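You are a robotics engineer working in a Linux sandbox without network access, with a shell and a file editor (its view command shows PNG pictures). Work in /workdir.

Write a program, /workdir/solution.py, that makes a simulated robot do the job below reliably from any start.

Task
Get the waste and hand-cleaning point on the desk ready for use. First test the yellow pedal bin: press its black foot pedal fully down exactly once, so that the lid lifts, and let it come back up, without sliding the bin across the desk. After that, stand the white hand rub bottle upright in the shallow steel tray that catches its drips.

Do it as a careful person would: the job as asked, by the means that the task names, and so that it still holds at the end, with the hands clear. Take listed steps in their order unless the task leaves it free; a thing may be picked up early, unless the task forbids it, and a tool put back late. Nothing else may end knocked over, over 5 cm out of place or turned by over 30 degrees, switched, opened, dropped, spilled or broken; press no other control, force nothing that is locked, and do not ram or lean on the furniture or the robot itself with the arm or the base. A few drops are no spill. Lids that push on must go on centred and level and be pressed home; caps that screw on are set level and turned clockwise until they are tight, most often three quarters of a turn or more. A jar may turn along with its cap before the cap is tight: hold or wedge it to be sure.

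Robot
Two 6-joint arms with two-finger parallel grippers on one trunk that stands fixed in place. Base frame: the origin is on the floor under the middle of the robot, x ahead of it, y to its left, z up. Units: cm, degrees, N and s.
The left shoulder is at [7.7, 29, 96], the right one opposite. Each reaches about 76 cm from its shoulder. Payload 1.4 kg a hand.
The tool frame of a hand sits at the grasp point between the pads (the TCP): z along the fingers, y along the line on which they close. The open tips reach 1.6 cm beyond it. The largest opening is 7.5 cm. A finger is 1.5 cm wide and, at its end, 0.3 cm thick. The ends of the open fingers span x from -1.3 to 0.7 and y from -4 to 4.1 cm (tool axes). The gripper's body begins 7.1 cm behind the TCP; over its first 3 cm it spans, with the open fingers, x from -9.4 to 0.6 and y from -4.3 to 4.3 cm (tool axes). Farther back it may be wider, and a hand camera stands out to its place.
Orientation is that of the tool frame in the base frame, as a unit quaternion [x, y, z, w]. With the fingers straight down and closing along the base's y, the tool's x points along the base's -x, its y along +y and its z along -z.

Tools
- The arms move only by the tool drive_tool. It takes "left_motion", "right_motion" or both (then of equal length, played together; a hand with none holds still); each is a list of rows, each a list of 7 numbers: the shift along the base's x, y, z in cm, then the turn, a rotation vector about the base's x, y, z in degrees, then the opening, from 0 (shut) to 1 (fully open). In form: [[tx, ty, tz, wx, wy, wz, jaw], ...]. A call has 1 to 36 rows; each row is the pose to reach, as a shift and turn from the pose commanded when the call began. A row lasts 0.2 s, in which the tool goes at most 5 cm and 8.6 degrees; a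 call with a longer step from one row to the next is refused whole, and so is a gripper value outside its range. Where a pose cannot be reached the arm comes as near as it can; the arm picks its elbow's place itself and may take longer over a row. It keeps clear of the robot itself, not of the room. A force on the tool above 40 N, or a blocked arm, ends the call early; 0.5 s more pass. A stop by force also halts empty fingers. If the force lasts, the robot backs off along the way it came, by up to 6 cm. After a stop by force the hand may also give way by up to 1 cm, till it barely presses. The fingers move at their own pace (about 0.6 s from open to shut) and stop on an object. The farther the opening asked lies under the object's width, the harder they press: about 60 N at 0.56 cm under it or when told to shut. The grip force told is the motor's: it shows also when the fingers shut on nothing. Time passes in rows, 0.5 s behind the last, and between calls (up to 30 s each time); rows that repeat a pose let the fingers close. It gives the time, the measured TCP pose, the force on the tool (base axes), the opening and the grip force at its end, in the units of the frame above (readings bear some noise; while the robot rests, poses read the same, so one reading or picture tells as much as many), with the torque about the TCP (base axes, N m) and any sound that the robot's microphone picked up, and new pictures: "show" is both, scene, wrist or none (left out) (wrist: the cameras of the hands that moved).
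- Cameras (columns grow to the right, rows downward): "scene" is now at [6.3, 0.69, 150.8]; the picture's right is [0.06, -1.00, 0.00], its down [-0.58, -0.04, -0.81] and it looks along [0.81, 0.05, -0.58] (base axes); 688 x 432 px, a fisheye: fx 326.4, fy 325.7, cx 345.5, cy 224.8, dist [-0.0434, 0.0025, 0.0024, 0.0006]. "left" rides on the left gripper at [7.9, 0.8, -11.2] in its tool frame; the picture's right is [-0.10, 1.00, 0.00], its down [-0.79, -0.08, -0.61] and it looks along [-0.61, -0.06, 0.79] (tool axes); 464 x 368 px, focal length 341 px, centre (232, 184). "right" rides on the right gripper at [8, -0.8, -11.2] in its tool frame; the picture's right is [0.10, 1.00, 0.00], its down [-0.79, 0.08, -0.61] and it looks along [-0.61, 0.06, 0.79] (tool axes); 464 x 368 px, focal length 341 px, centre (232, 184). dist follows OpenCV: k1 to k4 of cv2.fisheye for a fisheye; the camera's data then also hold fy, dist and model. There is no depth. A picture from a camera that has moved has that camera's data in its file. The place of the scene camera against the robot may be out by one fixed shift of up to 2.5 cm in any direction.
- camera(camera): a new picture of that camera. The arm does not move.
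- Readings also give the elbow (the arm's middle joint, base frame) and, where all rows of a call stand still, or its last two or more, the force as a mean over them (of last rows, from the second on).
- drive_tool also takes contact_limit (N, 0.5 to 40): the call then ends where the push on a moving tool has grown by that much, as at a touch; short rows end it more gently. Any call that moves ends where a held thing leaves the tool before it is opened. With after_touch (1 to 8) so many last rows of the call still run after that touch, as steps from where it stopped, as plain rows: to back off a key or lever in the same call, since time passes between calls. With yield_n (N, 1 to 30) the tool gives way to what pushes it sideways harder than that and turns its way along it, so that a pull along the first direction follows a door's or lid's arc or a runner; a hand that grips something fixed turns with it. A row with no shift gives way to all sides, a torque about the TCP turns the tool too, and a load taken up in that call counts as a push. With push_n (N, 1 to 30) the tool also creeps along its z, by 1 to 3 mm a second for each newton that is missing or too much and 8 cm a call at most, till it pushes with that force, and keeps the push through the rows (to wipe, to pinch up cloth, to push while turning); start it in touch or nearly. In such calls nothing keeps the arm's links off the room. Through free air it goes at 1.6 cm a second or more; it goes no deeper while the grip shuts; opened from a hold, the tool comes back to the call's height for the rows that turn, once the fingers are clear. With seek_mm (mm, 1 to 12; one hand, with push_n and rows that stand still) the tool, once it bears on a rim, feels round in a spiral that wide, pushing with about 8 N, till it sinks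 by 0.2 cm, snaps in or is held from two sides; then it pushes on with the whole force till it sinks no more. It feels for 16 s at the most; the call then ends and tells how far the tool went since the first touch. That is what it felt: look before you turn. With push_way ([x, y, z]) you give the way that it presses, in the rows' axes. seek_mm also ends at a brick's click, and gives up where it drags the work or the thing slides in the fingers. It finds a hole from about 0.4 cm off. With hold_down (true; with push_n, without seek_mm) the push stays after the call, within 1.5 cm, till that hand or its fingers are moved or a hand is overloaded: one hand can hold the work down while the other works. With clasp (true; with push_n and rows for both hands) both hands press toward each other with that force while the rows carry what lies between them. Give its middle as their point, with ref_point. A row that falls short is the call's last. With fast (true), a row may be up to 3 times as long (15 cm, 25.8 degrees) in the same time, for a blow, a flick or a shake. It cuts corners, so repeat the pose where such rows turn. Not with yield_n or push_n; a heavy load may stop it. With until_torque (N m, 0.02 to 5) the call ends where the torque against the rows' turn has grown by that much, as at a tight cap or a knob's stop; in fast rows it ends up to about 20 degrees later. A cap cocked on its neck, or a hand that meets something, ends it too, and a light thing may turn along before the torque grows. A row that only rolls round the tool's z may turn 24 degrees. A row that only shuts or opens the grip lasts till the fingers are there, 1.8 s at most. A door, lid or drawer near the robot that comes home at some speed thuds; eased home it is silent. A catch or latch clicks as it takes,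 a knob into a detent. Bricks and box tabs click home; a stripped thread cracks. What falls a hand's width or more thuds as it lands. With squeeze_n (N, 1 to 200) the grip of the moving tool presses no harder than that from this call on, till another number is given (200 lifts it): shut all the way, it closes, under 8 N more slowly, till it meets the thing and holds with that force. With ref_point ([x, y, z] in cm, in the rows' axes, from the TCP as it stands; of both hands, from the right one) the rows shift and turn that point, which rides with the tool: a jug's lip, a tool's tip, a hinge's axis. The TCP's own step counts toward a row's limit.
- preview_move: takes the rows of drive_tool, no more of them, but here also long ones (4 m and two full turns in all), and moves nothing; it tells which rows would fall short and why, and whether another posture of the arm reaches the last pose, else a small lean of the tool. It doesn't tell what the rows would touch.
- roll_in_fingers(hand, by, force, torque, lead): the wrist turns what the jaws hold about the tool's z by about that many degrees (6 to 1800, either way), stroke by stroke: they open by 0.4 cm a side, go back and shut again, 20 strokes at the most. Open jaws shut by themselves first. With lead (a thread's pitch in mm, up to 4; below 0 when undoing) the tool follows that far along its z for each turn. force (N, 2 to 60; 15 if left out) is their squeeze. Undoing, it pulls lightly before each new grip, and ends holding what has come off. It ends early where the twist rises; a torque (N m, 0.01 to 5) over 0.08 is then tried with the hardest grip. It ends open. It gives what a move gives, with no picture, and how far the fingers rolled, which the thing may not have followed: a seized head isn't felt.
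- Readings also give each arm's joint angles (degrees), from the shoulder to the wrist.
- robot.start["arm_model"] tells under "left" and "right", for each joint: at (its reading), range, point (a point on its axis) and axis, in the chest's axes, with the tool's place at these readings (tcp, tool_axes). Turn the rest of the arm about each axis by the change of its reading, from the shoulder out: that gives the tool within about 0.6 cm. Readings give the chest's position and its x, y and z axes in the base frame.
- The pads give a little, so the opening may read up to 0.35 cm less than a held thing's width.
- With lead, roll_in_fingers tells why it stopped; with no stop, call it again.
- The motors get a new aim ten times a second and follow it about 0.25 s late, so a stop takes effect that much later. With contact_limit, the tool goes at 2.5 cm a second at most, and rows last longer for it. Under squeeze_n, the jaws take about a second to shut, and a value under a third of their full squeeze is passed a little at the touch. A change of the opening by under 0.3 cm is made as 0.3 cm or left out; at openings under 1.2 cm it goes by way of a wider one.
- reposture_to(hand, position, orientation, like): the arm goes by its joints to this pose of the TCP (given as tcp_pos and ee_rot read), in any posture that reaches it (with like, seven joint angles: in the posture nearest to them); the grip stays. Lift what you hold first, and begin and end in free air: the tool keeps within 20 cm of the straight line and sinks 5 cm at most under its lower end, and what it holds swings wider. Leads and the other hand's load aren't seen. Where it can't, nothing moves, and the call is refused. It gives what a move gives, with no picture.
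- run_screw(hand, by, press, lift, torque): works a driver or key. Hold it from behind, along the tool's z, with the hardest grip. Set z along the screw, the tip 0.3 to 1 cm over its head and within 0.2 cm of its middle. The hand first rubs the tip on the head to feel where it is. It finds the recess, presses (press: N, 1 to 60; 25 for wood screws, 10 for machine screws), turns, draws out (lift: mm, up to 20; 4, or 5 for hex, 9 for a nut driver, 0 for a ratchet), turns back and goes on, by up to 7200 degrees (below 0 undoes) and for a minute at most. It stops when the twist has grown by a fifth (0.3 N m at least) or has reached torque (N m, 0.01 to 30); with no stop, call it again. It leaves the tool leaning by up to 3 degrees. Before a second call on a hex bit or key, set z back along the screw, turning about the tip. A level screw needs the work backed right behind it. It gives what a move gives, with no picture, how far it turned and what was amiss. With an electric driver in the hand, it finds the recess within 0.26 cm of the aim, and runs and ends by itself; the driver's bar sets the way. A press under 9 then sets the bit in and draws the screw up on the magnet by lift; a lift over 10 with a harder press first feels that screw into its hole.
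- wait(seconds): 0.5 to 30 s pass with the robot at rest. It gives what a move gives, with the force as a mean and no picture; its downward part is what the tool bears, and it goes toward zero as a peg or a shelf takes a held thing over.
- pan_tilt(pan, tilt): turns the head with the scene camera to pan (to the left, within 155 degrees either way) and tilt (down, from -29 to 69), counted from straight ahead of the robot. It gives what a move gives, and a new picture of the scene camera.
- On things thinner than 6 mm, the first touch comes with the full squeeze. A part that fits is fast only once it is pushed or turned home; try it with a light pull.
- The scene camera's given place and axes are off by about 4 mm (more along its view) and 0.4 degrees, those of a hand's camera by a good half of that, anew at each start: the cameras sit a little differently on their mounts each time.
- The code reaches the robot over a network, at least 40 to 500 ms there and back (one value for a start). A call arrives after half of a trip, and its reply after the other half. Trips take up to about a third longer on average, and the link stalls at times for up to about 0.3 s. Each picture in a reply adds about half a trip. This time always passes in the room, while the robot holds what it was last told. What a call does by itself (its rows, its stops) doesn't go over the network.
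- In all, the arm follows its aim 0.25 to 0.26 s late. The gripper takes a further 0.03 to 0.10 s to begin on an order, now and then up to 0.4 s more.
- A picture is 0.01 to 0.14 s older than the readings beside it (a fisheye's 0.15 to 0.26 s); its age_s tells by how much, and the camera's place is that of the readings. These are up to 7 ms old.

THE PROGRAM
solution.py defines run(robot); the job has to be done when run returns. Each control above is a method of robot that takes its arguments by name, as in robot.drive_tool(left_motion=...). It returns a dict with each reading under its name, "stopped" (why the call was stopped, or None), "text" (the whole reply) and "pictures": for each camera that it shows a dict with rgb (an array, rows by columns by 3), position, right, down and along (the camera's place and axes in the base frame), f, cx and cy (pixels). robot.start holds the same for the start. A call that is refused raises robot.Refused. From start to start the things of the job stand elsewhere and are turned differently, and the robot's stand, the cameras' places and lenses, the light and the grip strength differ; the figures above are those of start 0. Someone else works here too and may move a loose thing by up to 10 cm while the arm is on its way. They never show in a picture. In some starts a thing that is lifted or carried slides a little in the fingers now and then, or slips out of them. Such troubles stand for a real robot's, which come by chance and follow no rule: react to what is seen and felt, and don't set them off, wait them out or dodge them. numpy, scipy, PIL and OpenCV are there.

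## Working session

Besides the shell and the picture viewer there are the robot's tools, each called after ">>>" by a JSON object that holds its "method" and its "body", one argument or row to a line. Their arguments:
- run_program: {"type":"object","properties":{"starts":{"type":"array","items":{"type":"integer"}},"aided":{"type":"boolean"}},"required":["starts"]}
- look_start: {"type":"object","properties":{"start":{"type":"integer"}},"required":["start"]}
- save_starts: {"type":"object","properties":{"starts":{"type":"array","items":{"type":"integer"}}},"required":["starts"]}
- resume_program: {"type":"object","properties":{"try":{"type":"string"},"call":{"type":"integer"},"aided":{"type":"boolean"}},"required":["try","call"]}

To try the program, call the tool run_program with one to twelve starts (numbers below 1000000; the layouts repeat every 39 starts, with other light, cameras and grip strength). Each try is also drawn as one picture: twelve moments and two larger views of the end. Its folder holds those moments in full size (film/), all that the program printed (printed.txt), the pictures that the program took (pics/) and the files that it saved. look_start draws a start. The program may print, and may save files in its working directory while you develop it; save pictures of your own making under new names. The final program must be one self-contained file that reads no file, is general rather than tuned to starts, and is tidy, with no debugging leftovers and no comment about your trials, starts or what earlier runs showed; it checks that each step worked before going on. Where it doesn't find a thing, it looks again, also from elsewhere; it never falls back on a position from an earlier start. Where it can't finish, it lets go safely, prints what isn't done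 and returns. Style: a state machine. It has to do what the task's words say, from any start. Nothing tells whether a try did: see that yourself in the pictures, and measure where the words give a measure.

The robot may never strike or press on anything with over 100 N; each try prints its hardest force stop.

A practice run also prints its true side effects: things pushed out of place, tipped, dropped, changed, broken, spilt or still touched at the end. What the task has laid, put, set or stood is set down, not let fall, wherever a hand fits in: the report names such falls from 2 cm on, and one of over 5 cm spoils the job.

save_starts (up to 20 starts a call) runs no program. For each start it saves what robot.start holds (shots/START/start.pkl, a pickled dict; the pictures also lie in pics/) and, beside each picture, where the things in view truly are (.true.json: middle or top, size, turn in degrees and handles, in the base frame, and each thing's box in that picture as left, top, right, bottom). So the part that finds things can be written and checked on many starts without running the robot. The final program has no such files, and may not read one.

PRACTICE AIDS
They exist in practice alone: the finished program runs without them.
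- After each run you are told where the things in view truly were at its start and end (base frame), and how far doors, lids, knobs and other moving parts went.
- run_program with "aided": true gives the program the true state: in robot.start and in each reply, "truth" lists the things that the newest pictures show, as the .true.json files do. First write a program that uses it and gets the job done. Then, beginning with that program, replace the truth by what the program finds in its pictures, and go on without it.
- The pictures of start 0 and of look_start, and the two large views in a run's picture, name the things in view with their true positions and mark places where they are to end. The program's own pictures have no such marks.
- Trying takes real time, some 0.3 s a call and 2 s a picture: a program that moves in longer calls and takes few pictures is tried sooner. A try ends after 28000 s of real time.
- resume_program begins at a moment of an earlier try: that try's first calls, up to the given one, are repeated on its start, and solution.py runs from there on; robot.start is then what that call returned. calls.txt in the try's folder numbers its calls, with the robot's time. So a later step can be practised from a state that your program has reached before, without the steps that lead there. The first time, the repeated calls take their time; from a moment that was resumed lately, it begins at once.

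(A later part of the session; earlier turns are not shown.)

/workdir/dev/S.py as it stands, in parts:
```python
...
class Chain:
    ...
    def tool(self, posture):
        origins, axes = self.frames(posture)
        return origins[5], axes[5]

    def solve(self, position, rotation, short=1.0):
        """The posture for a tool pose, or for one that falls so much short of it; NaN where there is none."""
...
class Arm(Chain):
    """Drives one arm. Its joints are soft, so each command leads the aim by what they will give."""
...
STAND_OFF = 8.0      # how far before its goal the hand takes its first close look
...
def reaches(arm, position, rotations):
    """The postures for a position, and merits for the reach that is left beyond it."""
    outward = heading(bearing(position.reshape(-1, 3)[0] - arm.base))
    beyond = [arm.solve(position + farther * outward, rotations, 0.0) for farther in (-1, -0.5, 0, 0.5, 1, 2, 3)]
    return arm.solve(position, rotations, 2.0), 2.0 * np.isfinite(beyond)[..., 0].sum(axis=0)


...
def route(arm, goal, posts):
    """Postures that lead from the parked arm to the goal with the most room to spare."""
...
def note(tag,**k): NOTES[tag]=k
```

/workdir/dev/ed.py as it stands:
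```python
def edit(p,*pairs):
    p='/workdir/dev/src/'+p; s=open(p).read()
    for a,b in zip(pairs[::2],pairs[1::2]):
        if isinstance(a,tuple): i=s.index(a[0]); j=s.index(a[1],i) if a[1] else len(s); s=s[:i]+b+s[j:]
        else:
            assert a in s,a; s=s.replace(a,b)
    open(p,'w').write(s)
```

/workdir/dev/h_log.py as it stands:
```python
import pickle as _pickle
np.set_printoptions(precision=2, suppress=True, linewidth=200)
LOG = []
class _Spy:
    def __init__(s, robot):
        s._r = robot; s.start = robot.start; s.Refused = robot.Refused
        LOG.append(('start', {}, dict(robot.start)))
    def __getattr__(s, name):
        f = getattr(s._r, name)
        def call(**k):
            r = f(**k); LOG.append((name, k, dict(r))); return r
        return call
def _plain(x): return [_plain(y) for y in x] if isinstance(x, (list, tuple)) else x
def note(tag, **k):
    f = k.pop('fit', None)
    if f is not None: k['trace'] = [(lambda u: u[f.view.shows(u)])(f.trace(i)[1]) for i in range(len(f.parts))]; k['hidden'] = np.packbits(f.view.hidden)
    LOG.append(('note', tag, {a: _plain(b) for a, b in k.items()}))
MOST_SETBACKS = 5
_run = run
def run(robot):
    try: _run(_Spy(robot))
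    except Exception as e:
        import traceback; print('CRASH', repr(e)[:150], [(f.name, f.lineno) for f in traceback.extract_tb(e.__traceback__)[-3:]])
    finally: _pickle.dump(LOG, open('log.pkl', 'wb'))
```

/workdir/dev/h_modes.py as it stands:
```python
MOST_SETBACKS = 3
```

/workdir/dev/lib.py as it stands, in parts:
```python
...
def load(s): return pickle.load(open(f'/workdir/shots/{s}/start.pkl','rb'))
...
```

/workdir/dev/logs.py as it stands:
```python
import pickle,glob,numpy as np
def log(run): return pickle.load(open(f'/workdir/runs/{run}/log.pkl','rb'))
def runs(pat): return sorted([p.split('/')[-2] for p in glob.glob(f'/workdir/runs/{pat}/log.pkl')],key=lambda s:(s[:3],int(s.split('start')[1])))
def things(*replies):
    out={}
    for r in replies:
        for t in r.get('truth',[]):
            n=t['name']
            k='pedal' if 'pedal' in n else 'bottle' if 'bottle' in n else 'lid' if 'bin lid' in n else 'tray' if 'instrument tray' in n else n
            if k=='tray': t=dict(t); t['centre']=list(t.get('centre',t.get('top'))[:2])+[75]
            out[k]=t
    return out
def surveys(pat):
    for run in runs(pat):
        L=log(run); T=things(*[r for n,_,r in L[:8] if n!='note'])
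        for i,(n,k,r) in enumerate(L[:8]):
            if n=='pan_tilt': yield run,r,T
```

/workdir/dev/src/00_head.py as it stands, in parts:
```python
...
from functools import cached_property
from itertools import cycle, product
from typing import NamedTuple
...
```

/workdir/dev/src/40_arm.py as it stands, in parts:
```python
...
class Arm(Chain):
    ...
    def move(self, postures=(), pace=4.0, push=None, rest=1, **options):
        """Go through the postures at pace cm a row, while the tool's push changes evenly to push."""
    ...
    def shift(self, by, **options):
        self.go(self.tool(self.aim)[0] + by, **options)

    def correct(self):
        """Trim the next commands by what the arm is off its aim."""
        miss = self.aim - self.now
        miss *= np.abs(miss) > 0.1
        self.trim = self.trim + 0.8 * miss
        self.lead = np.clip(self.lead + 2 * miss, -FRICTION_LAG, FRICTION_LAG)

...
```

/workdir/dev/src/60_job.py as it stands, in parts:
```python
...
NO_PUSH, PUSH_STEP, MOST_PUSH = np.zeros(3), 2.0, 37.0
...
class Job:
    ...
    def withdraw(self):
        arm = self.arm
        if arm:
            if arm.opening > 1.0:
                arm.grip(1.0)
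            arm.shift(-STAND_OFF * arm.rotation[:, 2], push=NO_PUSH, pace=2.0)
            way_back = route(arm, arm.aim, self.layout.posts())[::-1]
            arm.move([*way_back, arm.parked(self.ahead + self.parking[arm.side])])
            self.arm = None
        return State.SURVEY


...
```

```bash
cd /workdir && cat dev/src/20_view.py dev/src/30_things.py
```

```text
# ---------------------------------------------------------------- pictures

class View:
    """A picture together with the camera that took it."""

    def __init__(self, picture, shift=(0.0, 0.0, 0.0)):
        self.rgb = np.asarray(picture["rgb"], np.float32)
        self.eye = np.asarray(picture["position"], float) + shift
        self.axes = np.array([picture["right"], picture["down"], picture["along"]], float)
        self.focal = np.array([picture["f"], picture.get("fy", picture["f"])], float)
        self.centre = np.array([picture["cx"], picture["cy"]], float) - 0.5
        self.dist = picture["dist"] if picture.get("model") == "fisheye" else None
        self.size = np.array(self.rgb.shape[1::-1])
        self.hidden = np.zeros(self.rgb.shape[:2], np.uint8)

    def project(self, points):
        local = (np.asarray(points, float) - self.eye) @ self.axes.T
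        if self.dist is None:
            scale = 1.0 / np.maximum(local[..., 2], 1e-3)
        else:
            radius = np.hypot(local[..., 0], local[..., 1]) + 1e-9
            angle = np.arctan2(radius, local[..., 2])
            scale = angle * np.polyval([*self.dist[::-1], 1.0], angle ** 2) / radius
        return local[..., :2] * scale[..., None] * self.focal + self.centre

    def rays(self, pixels):
        flat = (np.asarray(pixels, float) - self.centre) / self.focal
        bent = np.linalg.norm(flat, axis=-1, keepdims=True) + 1e-9
        angle = np.arctan(bent)
        if self.dist is not None:
            for _ in range(8):
                angle = bent / np.polyval([*self.dist[::-1], 1.0], angle ** 2)
        return np.concatenate([flat / bent * np.sin(angle), np.cos(angle)], axis=-1) @ self.axes

    def on_level(self, pixel, height):
        """The point at this height that a pixel shows."""
        ray = self.rays(pixel)
        return self.eye + ray * (height - self.eye[2]) / min(ray[2], -0.05)

    def shows(self, pixels, margin=3):
        """Which pixels lie in the picture and are not covered by anything known."""
        inside = np.all((pixels >= margin) & (pixels <= self.size - 1 - margin), axis=-1)
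        return inside & (nearest(self.hidden, pixels) == 0)

    def share_shown(self, points):
        return self.shows(self.project(points)).mean()

    def before(self, solid, points):
        """Which points lie on lines of sight that pass through this convex solid, or just by it."""
        flatten = flattener(self.eye, solid.mean(axis=0))
        sides = ConvexHull(flatten(solid)).equations
        return (flatten(points) @ sides[:, :2].T + sides[:, 2]).max(axis=1) < 0.006

    def cover(self, solids, margin):
        """Mark what lies behind these convex solids as not to be seen."""
        for solid in solids:
            ahead = solid[(solid - self.eye) @ self.axes[2] > 0.1]
            if len(ahead):
                hull = cv2.convexHull(np.rint(self.project(ahead)).astype(np.int32))
                cv2.fillConvexPoly(self.hidden, hull, 1)
                cv2.polylines(self.hidden, [hull], True, 1, 2 * margin + 1)

    def cover_balls(self, centres, radii):
        """Mark what lies behind these balls as not to be seen."""
        sizes = radii * self.focal[0] / np.linalg.norm(centres - self.eye, axis=1)
        for pixel, size in zip(np.rint(self.project(centres)).astype(int).tolist(), sizes):
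            cv2.circle(self.hidden, pixel, int(size), 1, -1)

    @cached_property
    def smooth(self):
        return cv2.GaussianBlur(self.rgb, (0, 0), 0.8)

    @cached_property
    def tone(self):
        """Logarithmic colour, in which an edge is as strong in shade as in light."""
        return np.log(self.smooth + 25.0)

    @cached_property
    def is_pale(self):
        low, high = self.smooth.min(axis=2), self.smooth.max(axis=2)
        return (low > 0.68 * high) & (low > 0.4 * np.percentile(low, 80))

    @cached_property
    def is_yellow(self):
        red, green, blue = np.moveaxis(self.smooth, -1, 0)
        return (green - blue > 0.45 * green + 12) & (green > 0.74 * red) & (green < 1.2 * red)

    @cached_property
    def yellow(self):
        """How yellow each pixel is: 0 for grey, about 1 for the bin."""
        red, green, blue = np.moveaxis(self.smooth, -1, 0)
        amount = np.minimum(red, green) - blue - 3 * np.maximum(red - 1.35 * green, 0)
        return np.maximum(amount, 0) / (np.median(amount[self.is_yellow]) if self.is_yellow.any() else 255)

    @cached_property
    def dark(self):
        """How dark each pixel is beside the bin's yellow, from 0 to 1."""
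        level = np.median(self.smooth[self.is_yellow, 0]) if self.is_yellow.any() else 160
        return np.clip((0.8 - self.smooth.max(axis=2) / level) / 0.3, 0, 1)


def grid(left, right, top, bottom, step):
    return np.mgrid[left:right:step, top:bottom:step].reshape(2, -1).T


def grain(image, faint, blur):
    """Direction of the edges in an image as complex numbers of doubled angle, at most 1 long."""
    slope = np.atleast_3d(cv2.Sobel(image, cv2.CV_32F, 1, 0) + 1j * cv2.Sobel(image, cv2.CV_32F, 0, 1)) / 8
    field = (slope ** 2).mean(axis=2) / ((np.abs(slope) ** 2).mean(axis=2) + faint ** 2)
    return ndimage.gaussian_filter(field, blur).astype(np.complex64)


def alignment(grains, normals):
    """1 where an outline with these normals runs along the edges, -1 where it crosses them."""
    return (grains * (normals[:, 0] - 1j * normals[:, 1]) ** 2).real


def nearest(image, pixels):
    """Values of an image at the pixels nearest to an array of places."""
    index = np.clip(np.rint(pixels), 0, np.array(image.shape[1::-1]) - 1).astype(int)
    return image[index[..., 1], index[..., 0]]


def sample(image, pixels):
    """Values of an image at an array of sub-pixel places."""
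    x, y = pixels[..., 0], pixels[..., 1]
    if image.ndim == 2:
        return ndimage.map_coordinates(image, [y, x], order=1, mode="nearest")
    return np.stack([sample(image[..., k], pixels) for k in range(image.shape[2])], axis=-1)


def flattener(eye, target):
    """The projection of an ideal camera at eye that looks at target."""
    ahead = unit(target - eye)
    right = unit(np.cross(ahead, UP))
    axes = np.array([right, np.cross(ahead, right), ahead])

    def flatten(points):
        local = (points - eye) @ axes.T
        return local[:, :2] / np.maximum(local[:, 2:], 0.5)
    return flatten


def outline(eye, solids, spacing=0.009):
    """Points on the joint silhouette of convex solids seen from eye, and its direction there."""
    flatten = flattener(eye, np.concatenate(solids).mean(axis=0))
    hulls = [ConvexHull(flatten(solid)) for solid in solids]
    points, ways = [], []
    for solid, hull in zip(solids, hulls):
        loop = np.append(hull.vertices, hull.vertices[0])
        rays = unit(solid[loop] - eye)
        along = np.append(0.0, np.cumsum(np.linalg.norm(np.diff(rays, axis=0), axis=1)))
        at = np.arange(spacing / 2, along[-1], spacing)
        point = np.stack([np.interp(at, along, solid[loop, k]) for k in range(3)], axis=1)
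        way = unit(np.diff(solid[loop], axis=0)[np.searchsorted(along, at) - 1])
        keep = np.ones(len(at), bool)
        for other in hulls:
            if other is not hull:
                sides = flatten(point) @ other.equations[:, :2].T + other.equations[:, 2]
                keep &= sides.max(axis=1) > 1e-4
        points.append(point[keep])
        ways.append(way[keep])
    return np.concatenate(points), np.concatenate(ways)


def in_picture(view, points, ways):
    """Pixels of outline points, and the outward normals there."""
    pixels = view.project(points)
    along = unit(view.project(points + 0.05 * ways) - pixels)
    return pixels, np.stack([along[..., 1], -along[..., 0]], axis=-1)


def edge_strength(slope, sign):
    return sign * slope.mean(axis=-1) if sign else np.sqrt((slope ** 2).mean(axis=-1))


def find_edges(image, pixels, normals, reach, sign):
    """Offset along each normal to the best edge within reach, and that edge's strength."""
    steps = np.arange(-reach - 1.5, reach + 1.6, 0.5)
    along = np.stack([-normals[:, 1], normals[:, 0]], axis=1)
    line = pixels[:, None] + steps[None, :, None] * normals[:, None]
    profile = sum(sample(image, line + side * along[:, None]) for side in (-1.2, 0.0, 1.2)) / 3
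    slope = np.atleast_3d(profile[:, 4:] - profile[:, :-4]) / 2
    strength = np.maximum(edge_strength(slope, sign), 0.0)
    steps = steps[2:-2]
    before, here, after = strength[:, :-2], strength[:, 1:-1], strength[:, 2:]
    merit = np.sqrt(here) * np.exp(-0.5 * (steps[1:-1] / reach) ** 2) * ((here >= before) & (here > after))
    rows, best = np.arange(len(pixels)), merit.argmax(axis=1)
    before, here, after = before[rows, best], here[rows, best], after[rows, best]
    fraction = np.clip(0.5 * (after - before) / np.maximum(2 * here - before - after, 1e-9), -0.5, 0.5)
    return steps[1:-1][best] + 0.5 * fraction, here * (merit[rows, best] > 0)


class Part(NamedTuple):
    """Convex solids whose joint outline shows as an edge in a picture."""
    solids: list
    image: np.ndarray   # the form of the picture in which the edge shows best
    sign: int           # +1: the image rises outwards, -1: it falls, 0: either
    faint: float        # the weakest slope that counts as an edge
    behind: tuple = ()  # the parts that may hide this one


class Fit:
    """Lays the outlines of a model on the edges of a picture.

    place(values) gives the model's pose. guess and spread are what is known
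    of the values beforehand. shares tells for each part how much of its outline fits.
    """

    def __init__(self, view, parts, place, guess, spread):
        self.view, self.parts, self.place = view, parts, place
        self.guess, self.spread = np.array(guess, float), np.array(spread, float)
        self.values = self.guess.copy()
        self.shares = np.zeros(len(parts))

    @property
    def pose(self):
        return self.place(self.values)

    def trace(self, k):
        """Part k's outline, where other parts leave it free: own points, pixels and normals."""
        view, pose = self.view, self.pose
        points, ways = outline(view.eye, [pose.of(solid) for solid in self.parts[k].solids])
        pixels, normals = in_picture(view, points, ways)
        free = (points - view.eye) @ view.axes[2] > 1.0
        for j in self.parts[k].behind:
            for solid in self.parts[j].solids:
                free &= ~view.before(pose.of(solid), points)
        return (points[free] - pose.origin) @ pose.rotation, pixels[free], normals[free]

    def slide(self, field, reach, step, depth):
        """The shift in the picture at which the outlines run best along the grain, and how well.

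        Only those stretches count that are pale at a depth of so many pixels inside.
        """
        view = self.view
        _, pixels, normals = map(np.concatenate, zip(*map(self.trace, range(len(self.parts)))))
        seen = np.any([view.shows(pixels + shift) for shift in reach / 2 * grid(-1, 2, -1, 2, 1)], axis=0)
        least = 0.6 * max(seen.sum(), min(len(seen), 60))
        stride = 1 + seen.sum() // 120
        pixels, normals = pixels[seen][::stride], normals[seen][::stride]
        shifts = grid(-reach, reach + 1, -reach, reach + 1, step)
        moved = pixels + shifts[:, None]
        free = view.shows(moved)
        match = alignment(nearest(field, moved), normals) * nearest(view.is_pale, moved - depth * normals)
        score = np.sum(match * free, axis=1) / np.maximum(free.sum(axis=1), least / stride + 1)
        return shifts[score.argmax()], score.max()

    def search(self, merit, rounds=7, draws=300):
        """Draw values ever closer round those that merit(array of values) likes best."""
        random = np.random.default_rng(0)
        root = np.diag(1.3 * self.spread)
        for _ in range(rounds):
            values = self.values + random.standard_normal((draws, len(self.values))) @ root.T
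            score = merit(values) - 0.002 * np.sum(((values - self.guess) / self.spread) ** 2, axis=1)
            best = values[np.argsort(-score)[:draws // 10]]
            self.values = best.mean(axis=0)
            root = np.linalg.cholesky(1.3 * np.cov(best.T) + 0.1 * root @ root.T)
        return self

    def refine(self, reaches, start=None):
        """Pull the outlines onto the nearest edges, looking ever less far for them."""
        self.values = self.values if start is None else start
        for reach in reaches:
            found = []
            for k, part in enumerate(self.parts):
                points, pixels, normals = self.trace(k)
                seen = self.view.shows(pixels)
                offset, strength = find_edges(part.image, pixels[seen], normals[seen], reach, part.sign)
                found.append((points[seen], pixels[seen] + offset[:, None] * normals[seen],
                              normals[seen], strength > part.faint))
            soft = max(0.5, reach / 4)
            for _ in range(4):
                miss = np.concatenate(self.misses(self.values, found))
                slopes = np.stack([(np.concatenate(self.misses(self.values + step, found)) - miss) / 1e-3
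                                   for step in 1e-3 * np.diag(self.spread)], axis=1)
                weight = 0.25 / (soft ** 2 + miss ** 2)
                self.values = self.values - self.spread * np.linalg.solve(
                    (slopes.T * weight) @ slopes + np.eye(len(self.values)),
                    slopes.T @ (weight * miss) + (self.values - self.guess) / self.spread)
        self.shares = np.array([np.sum(np.abs(miss) < 1.2) / max(len(item[0]), 15)
                                for miss, item in zip(self.misses(self.values, found), found)])
        return self

    def misses(self, values, found):
        pose = self.place(values)
        return [np.sum((self.view.project(pose.of(points)) - edges) * normals, axis=1)[good]
                for points, edges, normals, good in found]


# ---------------------------------------------------------------- the things on the desk

DESK = 75.0

# Each thing's frame lies in the middle of its foot. The bin's pedal points along -x.
BIN_RADIUS, BIN_HEIGHT = 12.1, 37.4
BIN_FOOT = lathe((12.3, 0.0), (12.3, 2.45))
BIN_WALL = lathe((BIN_RADIUS, 2.45), (BIN_RADIUS, 33.5))
BIN_LID = lathe((12.55, 34.9), (12.55, 35.7), (10.8, BIN_HEIGHT))
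LID_HINGE = np.array([12.5, 0.0, 34.9])
PEDAL = slab(4.87, 9.25, 1.1, (0.45, 3.2), (0.0, 3.65), (0.0, 3.9), (0.45, 4.35)) - [15.04, 0.0, 0.0]
PEDAL_SPOT = np.array([-15.0, 0.0, 4.4])
BIN = [BIN_FOOT, BIN_WALL, BIN_LID, PEDAL]

BOTTLE_RADIUS, BOTTLE_HEIGHT, CAP_RADIUS = 3.4, 19.0, 1.77
BOTTLE = [lathe((2.5, 0.0), (3.13, 0.27), (BOTTLE_RADIUS, 0.9), (BOTTLE_RADIUS, 13.06), (3.32, 13.52),
                (3.08, 14.03), (1.48, 16.54)),
          lathe((1.48, 16.45), (1.48, 16.97)),
          lathe((CAP_RADIUS, 16.97), (CAP_RADIUS, 18.87), (1.64, BOTTLE_HEIGHT))]
CAP_TOP = lathe((1.72, BOTTLE_HEIGHT))
BOTTLE_ROOM = lathe(*[(BOTTLE_RADIUS + 1.2, height) for height in range(0, 15, 2)], (2.8, BOTTLE_HEIGHT + 1))
GRIP_HEIGHT, BOTTLE_WEIGHT = 17.7, 5.0

TRAY_HEIGHT, TRAY_FLOOR = 1.8, 0.3
TRAY_RIM = slab(19.8, 11.8, 1.6, (0.0, 1.45))
TRAY_BED = slab(18.55, 10.55, 1.0, (0.0, 0.65))


def bin_merit(view, place, pixels):
    """Rates poses of the bin by whether these pixels are yellow on its wall and dark on pedal and foot."""
    pixels = pixels[view.shows(pixels)]
    rays = view.rays(pixels)
    yellow, dark = np.clip(4 * (sample(view.yellow, pixels) - 0.45), -1, 1), 2 * sample(view.dark, pixels) - 1
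    pedal_box = np.array([PEDAL.min(axis=0), PEDAL.max(axis=0)])[:, None]

    def rate(values):
        rotation, origin = place(values)
        eye, ways = (view.eye - origin) @ rotation, rays @ rotation
        square, dot = ways[:, 0] ** 2 + ways[:, 1] ** 2, ways[:, :2] @ eye[:2]
        root = dot ** 2 - square * (eye[:2] @ eye[:2] - BIN_RADIUS ** 2)
        height = np.where((root > 0) & (dot < 0), eye[2] - ways[:, 2] * (dot + np.sqrt(np.abs(root))) / square, -1)
        crossings = (pedal_box - eye) / ways
        black = (crossings.min(axis=0).max(axis=1) < crossings.max(axis=0).min(axis=1)) | (np.abs(height - 1.3) < 1.3)
        return (dark[black].sum() + yellow[~black & (height > 0) & (height < 34)].sum()) / 500
    return lambda draws: np.array([rate(values) for values in draws])


def bin_parts(view, faint):
    return [Part([PEDAL], view.tone, 1, 0.025),
            Part([BIN_WALL, BIN_LID], view.yellow, -1, faint, behind=(0,)),
            Part([BIN_FOOT], view.tone, 1, 0.04, behind=(0, 1))]


def yellow_patch(view):
    """Pixels of the largest yellow patch, or None."""
    mask = cv2.morphologyEx(view.is_yellow.astype(np.uint8), cv2.MORPH_CLOSE, np.ones((9, 9), np.uint8))
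    count, labels, stats, _ = cv2.connectedComponentsWithStats(mask)
    areas = stats[1:, cv2.CC_STAT_AREA]
    if count < 2 or areas.max() < 1000:
        return None
    return np.argwhere(labels == 1 + areas.argmax())[:, ::-1]


def find_bin(view):
    """The bin's pose as the head camera shows it, or None."""
    patch = yellow_patch(view)
    if patch is None:
        return None
    middle = view.on_level(patch.mean(axis=0), DESK + BIN_HEIGHT / 2 + 3)

    def place(values):
        return Pose(turned("Z", values[3]), values[:3])
    fit = Fit(view, bin_parts(view, 0.04), place, [*middle[:2], DESK, bearing(middle - view.eye)], [4, 4, 2, 35])
    (left, top), (right, bottom) = patch.min(axis=0) - 15, patch.max(axis=0) + 30
    pixels = np.concatenate([grid(left, right, top, bottom, 4), grid(left, right, bottom - 70, bottom, 2)])
    fit.search(bin_merit(view, place, pixels), rounds=9).refine((5, 3, 2))
    note('bin', shares=fit.shares, fit=fit)
    return fit.pose if fit.shares[0] > 0.4 and fit.shares[1] > 0.5 else None


def lid_angle(view, bin_pose):
    """How far the lid stands open, or None where it is not to be seen."""
    def place(values):
        return Pose(bin_pose.rotation @ turned("Y", values[0]), bin_pose.of(LID_HINGE))
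    fit = Fit(view, [Part([BIN_LID - LID_HINGE], view.yellow, -1, 0.04)], place, [0], [90])
    angles, scores = np.arange(-4.0, 96.0), []
    for angle in angles:
        fit.values = [angle]
        _, pixels, normals = fit.trace(0)
        step = sample(view.yellow, pixels - 1.5 * normals) - sample(view.yellow, pixels + 1.5 * normals)
        scores.append(np.mean(step * view.shows(pixels)))
    note('lid', score=max(scores))
    return angles[np.argmax(scores)] if max(scores) > 0.1 else None


def has_fallen(bottle):
    return bottle.rotation[2, 2] < 0.5


def desk_spots(around, radius):
    """Places on the desk, 10 cm apart, that cover a circle."""
    steps = grid(-7, 8, -7, 8, 1) * 10.0
    return [np.array([*(around[:2] + step), DESK]) for step in steps if np.linalg.norm(step) < radius + 3]


def lay(view, parts, pose):
    """The fit of a thing that may lie a little shifted and turned on its level."""
    def place(values):
        return Pose(turned("Z", values[2]) @ pose.rotation, pose.origin + [values[0], values[1], 0])
    return Fit(view, parts, place, np.zeros(3), [1.0, 1.0, 6.0])


def scan(view, parts, poses, last, faint, depth, shortlist=12, least=0.33):
    """The best place for a pale thing within some 6 cm of one of these poses, or None where it does not show.

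    The pose in which it was last seen is favoured, and half hidden places elsewhere count for less.
    """
    coarse, fine, hits = grain(view.tone, faint, 1.2), grain(view.tone, faint, 0.7), []
    solid = parts[0].solids[0]
    for pose in poses:
        middle = pose.of(solid.mean(axis=0))
        pixel, scale = view.project(middle), view.focal[0] / np.linalg.norm(middle - view.eye)
        if np.all((pixel > 0) & (pixel < view.size)):
            shift, score = lay(view, parts, pose).slide(coarse, 2 * int(3 * scale), 2, depth)
            pose = pose._replace(origin=pose.origin + view.on_level(pixel + shift, middle[2]) - middle)
            hits.append((score, min(view.share_shown(pose.of(solid)) / 0.7, 1.0), pose))
    hits = sorted(hits, key=lambda hit: -hit[0] * hit[1])[:shortlist] + ([(0.0, 1.3, last)] if last else [])
    fits = [(weight, lay(view, parts, pose).refine((3, 2, 2))) for _, weight, pose in hits]
    rated = [(weight * fit.slide(fine, 0, 1, depth)[1] * np.sqrt(fit.shares.mean()), fit.pose) for weight, fit in fits]
    note('scan', fits=rated)
    score, pose = max(rated, key=lambda pair: pair[0], default=(0.0, None))
    return pose if score > least else None


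def find_bottle(view, layout, spots):
    """The pose of the bottle, standing near one of these spots, or None."""
    parts = [Part(BOTTLE, view.tone, 0, 0.01), Part([CAP_TOP], view.tone, -1, 0.015)]
    last = layout.bottle if layout.bottle and not has_fallen(layout.bottle) else None
    return scan(view, parts, [Pose(np.eye(3), spot) for spot in spots], last, 0.012, 3)


def find_fallen_bottle(view, layout):
    """The pose of the bottle, lying near where it last was, or None."""
    parts = [Part(BOTTLE, view.tone, 0, 0.01)]
    spots = desk_spots(layout.bottle.origin, 20) if layout.bottle else []
    poses = [Pose(axes, spot + BOTTLE_RADIUS * UP) for axes in turned("ZY", range(0, 360, 6), 90) for spot in spots]
    anywhere = scan(view, parts, poses, None, 0.012, 3, shortlist=40, least=0.4)
    if anywhere is None or layout.tray is None:
        return anywhere
    # The tray's long sides look like the bottle's, so a find beside the tray counts for more.
    view.cover([layout.tray.of(TRAY_RIM)], 3)
    return scan(view, parts, poses, None, 0.012, 3, shortlist=40, least=0.4) or anywhere


def find_tray(view, layout, spots):
    """The pose of the tray near one of these spots, or None."""
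    view.cover(map(layout.bottle.of, BOTTLE), 3)
    parts = [Part([TRAY_RIM], view.tone, 1, 0.03), Part([TRAY_BED], view.tone, -1, 0.03)]
    poses = [Pose(*both) for both in product(turned("Z", np.arange(0, 180, 10)), spots)]
    return scan(view, parts, poses, layout.tray, 0.04, 6)


def has_stayed(before, now, pose, solids):
    """Whether the edges round a thing are still best matched where it was. A hidden thing counts as unmoved."""
    points, ways = outline(now.eye, [pose.of(solid) for solid in solids])
    band = np.arange(-4, 5, 2)[:, None, None] * in_picture(now, points, ways)[1]
    shifts = np.pad(grid(-10, 11, -10, 11, 1), [(0, 0), (0, 1)])
    then, later = before.project(points) + band, now.project(points + shifts[:, None, None]) + band
    shown = before.shows(then) & now.shows(later)
    old, new = (unit((shown * nearest(grain(view.tone, 0.012, 1.2), pixels)).reshape(len(shifts), -1))
                for view, pixels in ((before, then), (now, later)))
    counts, still = shown.sum(axis=(1, 2)), len(shifts) // 2
    likeness = np.sum(old * new.conj(), axis=1).real * counts / (counts + 30)
    note('stayed', n=counts[still], still=likeness[still], best=likeness.max(), at=shifts[likeness.argmax()], far=likeness[np.abs(shifts).max(1) > 2].max())
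    return counts[still] < 80 or likeness[still] > max(likeness.max() - 0.05, 0.35)


def displaced(pose, values, pivot):
    """A pose shifted by the first three values, twisted about the pivot by the next three and spun by the last."""
    shifted = Pose(pose.rotation @ turned("Z", values[6]), pose.origin + values[:3] - pivot)
    return Pose(twisted(values[3:6]), pivot) @ shifted


def sight_pedal(view, tcp, bin_pose, expected, play):
    """The values by which the hand camera shows the bin displaced about the TCP, or None."""
    def place(values):
        return displaced(bin_pose, values, tcp)
    parts, spread = bin_parts(view, 0.01), play * np.array([1, 1, 1, 2.5, 2.5, 2.5, 3.5])
    pixels = grid(3, view.size[0], 3, view.size[1], 7)
    fit = Fit(view, parts, place, expected, spread).search(bin_merit(view, place, pixels))
    # Shadow and gloss distort the pedal's dark patch, so other distances and heights are tried out, in two rounds.
    ways = np.pad([unit(fit.pose.of(PEDAL_SPOT) - view.eye), UP], [(0, 0), (0, 4)])
    fits = [Fit(view, parts, place, expected, spread).refine((10, 6, 3, 2))]
    for steps in (product((-1.4, 0.0, 1.0, 2.0, 3.0), (0.0, play)), product((-1.6, -0.8, 0.8, 1.6, 2.4), (0.0,))):
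        fits += [Fit(view, parts, place, expected, spread).refine((10, 6, 3, 2), fit.values + step @ ways)
                 for step in steps]
        fit = max(fits, key=lambda fit: fit.shares @ [2, 1, 1])
    note('pedal', shares=fit.shares, values=fit.values, fit=fit)
    return fit.values if fit.shares[0] > 0.35 and fit.shares @ [2, 1, 1] > 2.0 else None


def sight_bottle(view, expected, play):
    """The bottle's pose as the hand camera shows it within play of the expected one, or None."""
    cap = expected.of(GRIP_HEIGHT * UP)
    ray = unit(cap - view.eye)

    def place(values):
        rotation = expected.rotation @ twisted([values[3], values[4], 0.0])
        return Pose(rotation, cap + values[:3] - GRIP_HEIGHT * rotation[:, 2])
    fit = Fit(view, [Part(BOTTLE, view.tone, 0, 0.006)], place, np.zeros(5), play * np.array([1, 1, 1, 1.3, 1.3]))
    field, hits = grain(view.tone, 0.01, 2.0), []
    for farther, lean in product(np.arange(-play, play + 0.1, play / 3), play * np.arange(-2, 3)):
        fit.values = np.append(farther * ray, lean * unit((ray @ expected.rotation)[:2]))
        scale = view.focal[0] / ((cap + farther * ray - view.eye) @ view.axes[2])
        shift, score = fit.slide(field, 3 * int(0.4 * play * scale), 3, 5)
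        hits.append((score, fit.values + np.append(shift @ view.axes[:2] / scale, [0, 0])))
    score, fit.values = max(hits, key=lambda hit: hit[0])
    fit.refine((8, 5, 3, 2))
    note('cap', score=score, shares=fit.shares, values=fit.values, fit=fit)
    return fit.pose if score > 0.35 and fit.shares[0] > 0.5 else None
```

```bash
cd /workdir && ls; ls -d */038* 2>/dev/null; cat dev/tl.py; cat dev/h_drop.py; cat dev/build.py
```

```text
dev
pics
runs
shots
solution.py
start0
view
runs/038_start12
runs/038_start18
runs/038_start24
runs/038_start25
runs/038_start33
runs/038_start6
# tl.py run [from_state to_state]: timeline
import sys; from logs import *
from scipy.spatial.transform import Rotation as Rot
np.set_printoptions(precision=1,suppress=True,linewidth=200)
a=sys.argv+[None]*3
for run in runs(a[1]):
    on=a[2] is None; side='right'; print('==',run)
    for n,k,r in log(run):
        if n=='drive_tool': side=[x for x in k if 'motion' in x][0][:-7]
        if n=='note' and k=='state':
            if a[2] and r['state'].startswith(a[2]): on=True
            elif a[3] and r['state'].startswith(a[3]): on=False
            if on: print(r['state'])
        if not on: continue
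        if n=='drive_tool':
            R=Rot.from_quat(r[side+'_ee_rot']).as_matrix()
            print(' ',r['t'],np.array(r[side+'_tcp_pos']),'p%.1f'%-np.degrees(np.arcsin(R[2,2])),np.rint(r[side+'_ft_force']).astype(int),r[side+'_gripper_width'],r['stopped'] or '',*[v for x,v in r.items() if 'sound' in x or 'heard' in x])
        elif n in('camera','pan_tilt'):
            T=things(r); print('   ',list(r['pictures'])[0],*([T['pedal']['now']] if 'pedal' in T else []),*([T['bottle']['centre'],T['bottle']['tilt']] if 'bottle' in T else []))
        elif n=='note' and k=='scan': print('      scan %.2f'%max([f[0] for f in r['fits']],default=0))
        elif n=='note' and k not in('state','survey','lid'): print('     ',k,*[np.round(v,2) if not isinstance(v,str) else v for x,v in r.items() if x not in('trace','hidden') and v is not None])
# dev: skip the pedal; on the first carry, let the bottle fall on the tray's rim
import time as _time
_init = Job.__init__
def _init2(self, robot):
    _init(self, robot); self.pedal_pressed, self.widest_lid = True, 68.0
    self._R = np.random.default_rng(int(abs(sum(robot.start['left_tcp_pos'])) * 100))
Job.__init__ = _init2
_carry = Job.carry_bottle
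def _drop(self):
    tray, hold = self.layout.tray, self.hold
    way = tray.inverse().of(hold.source); way = way / np.max(np.abs(way[:2]) / (np.array([9.7, 5.7]) + self._R.uniform(-2, 2.8)))
    real = self.spot_in_tray; self.spot_in_tray = lambda: tray.of(way * [1, 1, 0])
    try: _carry(self)
    finally: del self.spot_in_tray
    Job.carry_bottle = _carry
    self.arm.grip(1.0)
    self._dropped = True
    raise Setback('FAKE drop')
Job.carry_bottle = _drop
import glob,sys,re
src=''.join(open(f).read() for f in sorted(glob.glob('/workdir/dev/src/*.py')))
open('/workdir/dev/S.py','w').write(src+"\nNOTES={}\ndef note(tag,**k): NOTES[tag]=k\n")
if len(sys.argv)>1:
    if 'final' in sys.argv: src=re.sub(r'(?m)^ *note\(.*\n','',src).rstrip()+'\n'
    open('/workdir/solution.py','w').write(src+''.join('\n\n'+open('/workdir/dev/'+f).read() for f in sys.argv[1:] if f!='final'))
```

```bash
cd /workdir/dev && python3 tl.py 038_start33 CARRY 2>&1 | cut -c1-170 | head -120; cat ../runs/038_start33/printed.txt | head -40; ls ../runs/038_start33
```

```text
== 038_start33
CARRY_BOTTLE
  46.0 [ 53.7 -39.2  97.5] p29.9 [-5  2 -6] 3.25 
  47.4 [ 53.5 -39.9  97.3] p30.6 [-3  1 -4] 3.25 
  48.8 [ 53.3 -39.8  97.1] p31.3 [-2  0 -5] 3.25 
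    right [52.7, -39.8, 88.0] 2
      cap 0.46 [0.9] [-0.6 -0.1 -0.3 -1.1 -0.8]
      slide 0.34
    scene [52.7, -39.8, 88.0] 2
      stayed 196 0.82 0.82 [0 0 0] 0.54
  53.1 [ 54.9 -40.2  99.7] p26.2 [ 1  0 -1] 7.5 
PUT_BOTTLE_BACK
LET_GO
WITHDRAW
  55.3 [ 46.2 -39.5 100.3] p31.7 [4 1 1] 7.5  thud, thud, thud
  60.7 [ -1.1 -55.2 100.8] p79.4 [-1 -2  0] 7.5 
SURVEY
    scene -0.0 [80.3, -119.4, 9.7] 30
      bin [1.  0.9 1. ]
    scene -0.0 [80.3, -119.4, 9.7] 30
    scene -0.0 [80.3, -119.4, 9.7] 30
    scene -0.0 [80.3, -119.4, 9.7] 30
      scan 0.19
    scene -0.0 [80.3, -119.4, 9.7] 30
      scan 0.16
    scene -0.0 [80.3, -119.4, 9.7] 30
      scan 0.19
    scene -0.0 [80.3, -119.4, 9.7] 30
      scan 0.13
    scene -0.0 [80.3, -119.4, 9.7] 30
      scan 0.40
    scene -0.0 [80.3, -119.4, 9.7] 30
      scan 0.48
      scan 0.27
Traceback (most recent call last):
  File "/workdir/dev/tl.py", line 21, in <module>
    elif n=='note' and k not in('state','survey','lid'): print('     ',k,*[np.round(v,2) if not isinstance(v,str) else v for x,v in r.items() if x not in('trace','hidden'
                                                                           ~~~~~~~~^^^^^
ValueError: setting an array element with a sequence. The requested array has an inhomogeneous shape after 2 dimensions. The detected shape was (2, 3) + inhomogeneous par
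CARRY_BOTTLE: FAKE drop
RAISE_FALLEN_BOTTLE: the hand does not see the bottle
RAISE_FALLEN_BOTTLE: the hand does not see the bottle
WITHDRAW: the right arm does not reach far enough
WITHDRAW: the right arm does not reach far enough
WITHDRAW: the right arm does not reach far enough
WITHDRAW: the right arm does not reach far enough
WITHDRAW: the right arm does not reach far enough
Not done: the bottle was not seen standing in the tray.
calls.txt
film
film.png
log.pkl
pics
printed.txt
solution.py
```

```bash
cd /workdir/dev && sed -i "s/k not in('state','survey','lid')/k not in('state','survey','lid','bottle')/" tl.py && python3 tl.py 038_start33 RAISE 2>&1 | cut -c1-170 | grep -v "scan\|scene" | head -80
```

```text
== 038_start33
RAISE_FALLEN_BOTTLE
      raise plan left -inf [-60.  -8. -60.   0.] nan 0 144.59
      raise plan right 6.99 [-20.   0.  40.   0.] 2.29 434 93.41
  92.6 [ 59.6 -25.1  85.8] p70.4 [-7 -2 -1] 7.5 
      stayed 705 0.93 0.93 [0 0 0] 0.73
      stayed 26 0.43 0.48 [-3  1  0] 0.48
  97.3 [ 59.6 -25.1  85.8] p70.4 [-5 -2  0] 5.38 
    right -0.0
      cap 0.41 [0.4] [-0.2 -3.1  2.  -0.1 -0.4]
WITHDRAW
  100.8 [ 59.6 -25.1  85.8] p70.4 [-5 -2  0] 7.5 
  103.0 [ 57.1 -24.5  92.7] p71.3 [3 0 0] 7.5 
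  109.3 [ -0.6 -54.7 100.8] p79.5 [ 0 -1  1] 7.5 
SURVEY
      bin [0.9 0.9 1. ]
RAISE_FALLEN_BOTTLE
      raise plan left -inf [-60.  -8. -60.   0.] nan 0 99.29
      raise plan right 8.11 [ 10.   0. -40.   0.] 3.04 621 99.71
  134.5 [ 58.1 -41.   86.1] p80.7 [-8  2 -1] 7.5 
      stayed 527 0.93 0.93 [0 0 0] 0.71
      stayed 257 0.82 0.82 [0 0 0] 0.52
  137.8 [ 58.2 -41.1  86.2] p80.5 [-2  0  1] 5.38 
    right -0.0
      cap 0.43 [0.4] [ 2.4 -1.5 -2.6 -0.7 -1.3]
WITHDRAW
  141.3 [ 58.2 -41.   86.1] p80.5 [-2  1 -1] 7.5 
WITHDRAW
WITHDRAW
WITHDRAW
WITHDRAW
```

View /workdir/runs/038_start33/film.png

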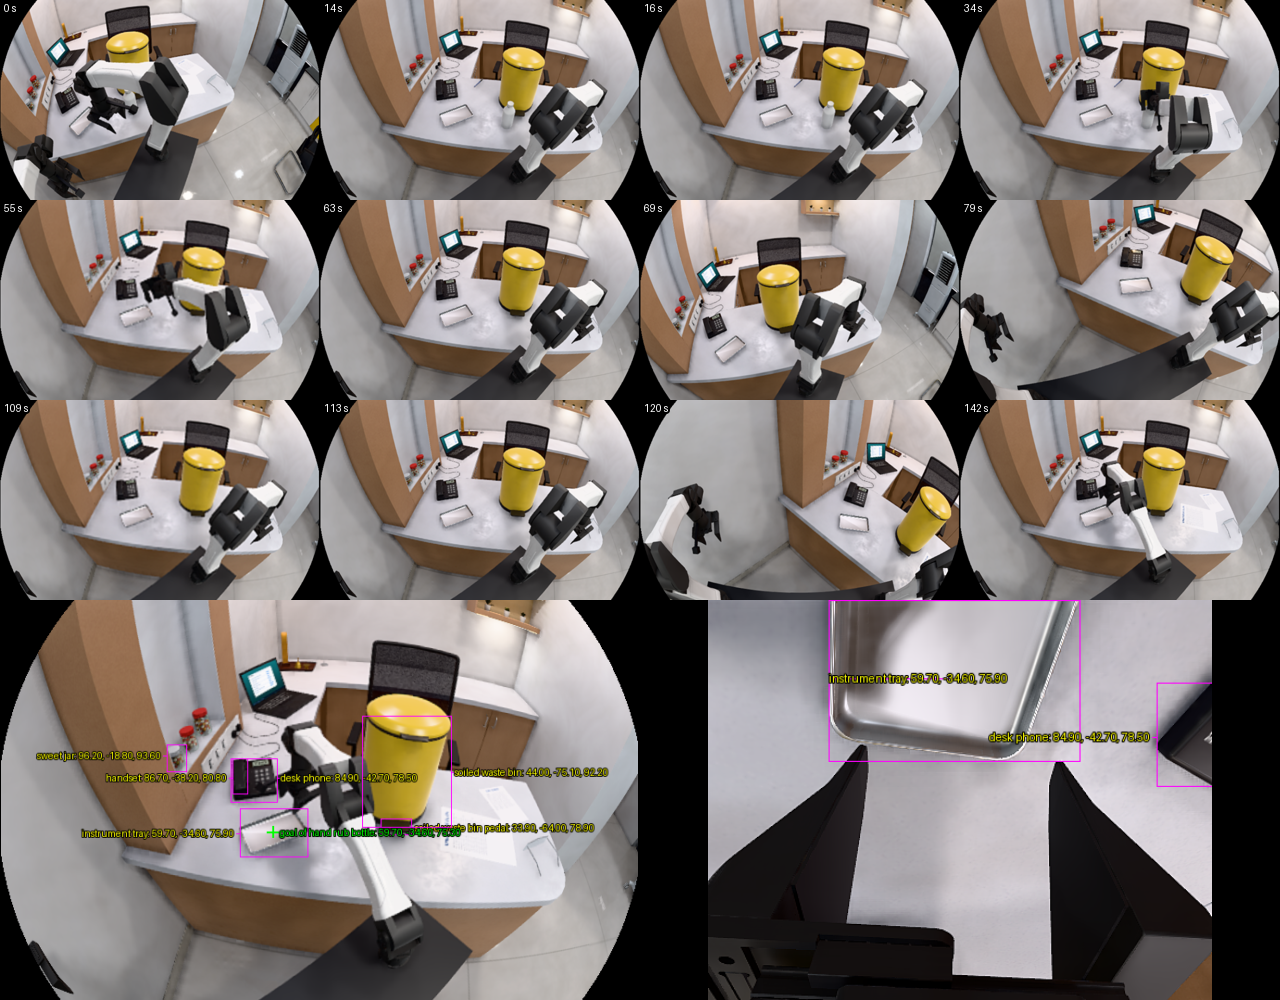

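```bash
cd /workdir/dev && python3 - <<'E'
from ed import edit
edit('40_arm.py', '''    def correct(self):
''', '''    def back_off(self, distance, **options):
        """Draw the tool back along its fingers, as far as the arm reaches."""
        position, rotation = self.tool(self.aim)
        postures = self.solve(position - np.linspace(0, distance, 12)[1:, None] * self.rotation[:, 2], rotation)
        self.move(list(takewhile(allowed, postures)), **options)

    def correct(self):
''')
edit('00_head.py', 'from itertools import cycle, product', 'from itertools import cycle, product, takewhile')
edit('60_job.py', 'arm.shift(-STAND_OFF * arm.rotation[:, 2], push=NO_PUSH, pace=2.0)', 'arm.back_off(STAND_OFF, push=NO_PUSH, pace=2.0)')
E
python3 build.py h_log.py h_modes.py h_drop.py; cd ..; python3 -c "import solution"
```

```text
(no output)
```

>>> {"method": "run_program", "body": {
  "starts": [33],
  "aided": true
}}

```text
start 33: the program ran to its end; ended at 137 s after 71 calls; force stops 0; side effects: counter rub tipped; counter rub was dropped, not set down; hand rub bottle was let fall 8 cm into its place; picture: runs/039_start33/film.png
truly, at the start (base frame, cm): soiled waste bin pedal middle [33.9, -64.0, 78.9], turned to -0.0 degrees (shut 0.0, open 6.0); hand rub bottle middle [33.9, -54.0, 84.5], turned 59.0 degrees; instrument tray top [59.7, -34.6, 75.3], turned 78.0 degrees; instrument tray middle [59.7, -34.6, 75.9], turned 78.0 degrees
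truly, at the end (base frame, cm): soiled waste bin pedal middle [33.9, -64.0, 78.9], turned to -0.0 degrees (shut 0.0, open 6.0); hand rub bottle middle [67.7, -39.2, 79.7], turned 89.0 degrees; instrument tray top [59.7, -34.6, 75.3], turned 78.0 degrees; treatment plan sheet middle [11.9, -87.4, 75.0], its own corners [[-6.2, -86.4, 75.0], [5.0, -104.2, 75.1], [30.1, -88.3, 75.1], [18.9, -70.6, 75.0]], 100% lying open
truly, parts that move: soiled waste bin pedal turns from 0 (shut) to 6 (open) degrees: -0 at the start, -0 to -0 on the way, -0 at the end; soiled waste bin lid turns from 0 (shut) to 94 (open) degrees: -0 at the start, -0 to -0 on the way, -0 at the end; desk phone nine key slides from 0 (shut) to 2 (open) mm: -0 at the start, -0 to -0 on the way, -0 at the end
LIFT_BOTTLE: the right arm stopped: stopped in row 5 (right hand): the held thing left the tool; the commanded pose is now the measured one
CARRY_BOTTLE: FAKE drop
RAISE_FALLEN_BOTTLE: neither hand has a free way there
RAISE_FALLEN_BOTTLE: neither hand has a free way there
Not done: the bottle was not seen standing in the tray.
```

```bash
cd /workdir/dev && cat > t35.py <<'E'
from logs import *
import S, pickle
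np.set_printoptions(precision=1,suppress=True)
L=list(log(runs('038_start33')[0]))
last=[r for n,k,r in L if n=='drive_tool'][-1]
start=pickle.load(open('/workdir/shots/33/start.pkl','rb'))
start.update({k:v for k,v in last.items() if k.startswith(('left_','right_'))})
class R:
    def drive_tool(s,**k):
        rows=np.array(k['right_motion']); print(len(rows),rows[-1]); return {**last,'stopped':None}
R.start=start
a=S.Arm(R(),'right')
a.back_off(8.0,push=S.NO_PUSH,pace=2.0); print(a.tool(a.aim)[0], a.aim)
a.back_off(8.0,push=S.NO_PUSH,pace=2.0); print(a.tool(a.aim)[0], a.aim)
w=S.route(a,a.aim,np.array([[0,0,75,999.]]))[::-1]; print([a.tool(p)[0] for p in w])
E
python3 t35.py; python3 build.py final; cd ..; grep -c "note(" solution.py; awk 'length>120' solution.py | wc -l; python3 -c "import solution"; wc -l solution.py; cp -r dev/src dev/src_bak5; python3 -m pyflakes solution.py 2>&1 | head
```

```text
4 [-1.  -0.1  4.8  0.3  0.5  0.1  1. ]
[ 57.4 -41.   91.1] [-17.6  62.2  26.6  82.1   2.6  74.5]
2 [0. 0. 0. 0. 0. 0. 1.]
[ 57.4 -41.   91.1] [-17.6  62.2  26.6  82.1   2.6  74.5]
[array([ 57.4, -41. ,  91.1]), array([ 57.4, -41. ,  91.1]), array([ 30.8, -37.9, 101. ])]
0
0
1407 solution.py
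python3.13: No module named pyflakes
```

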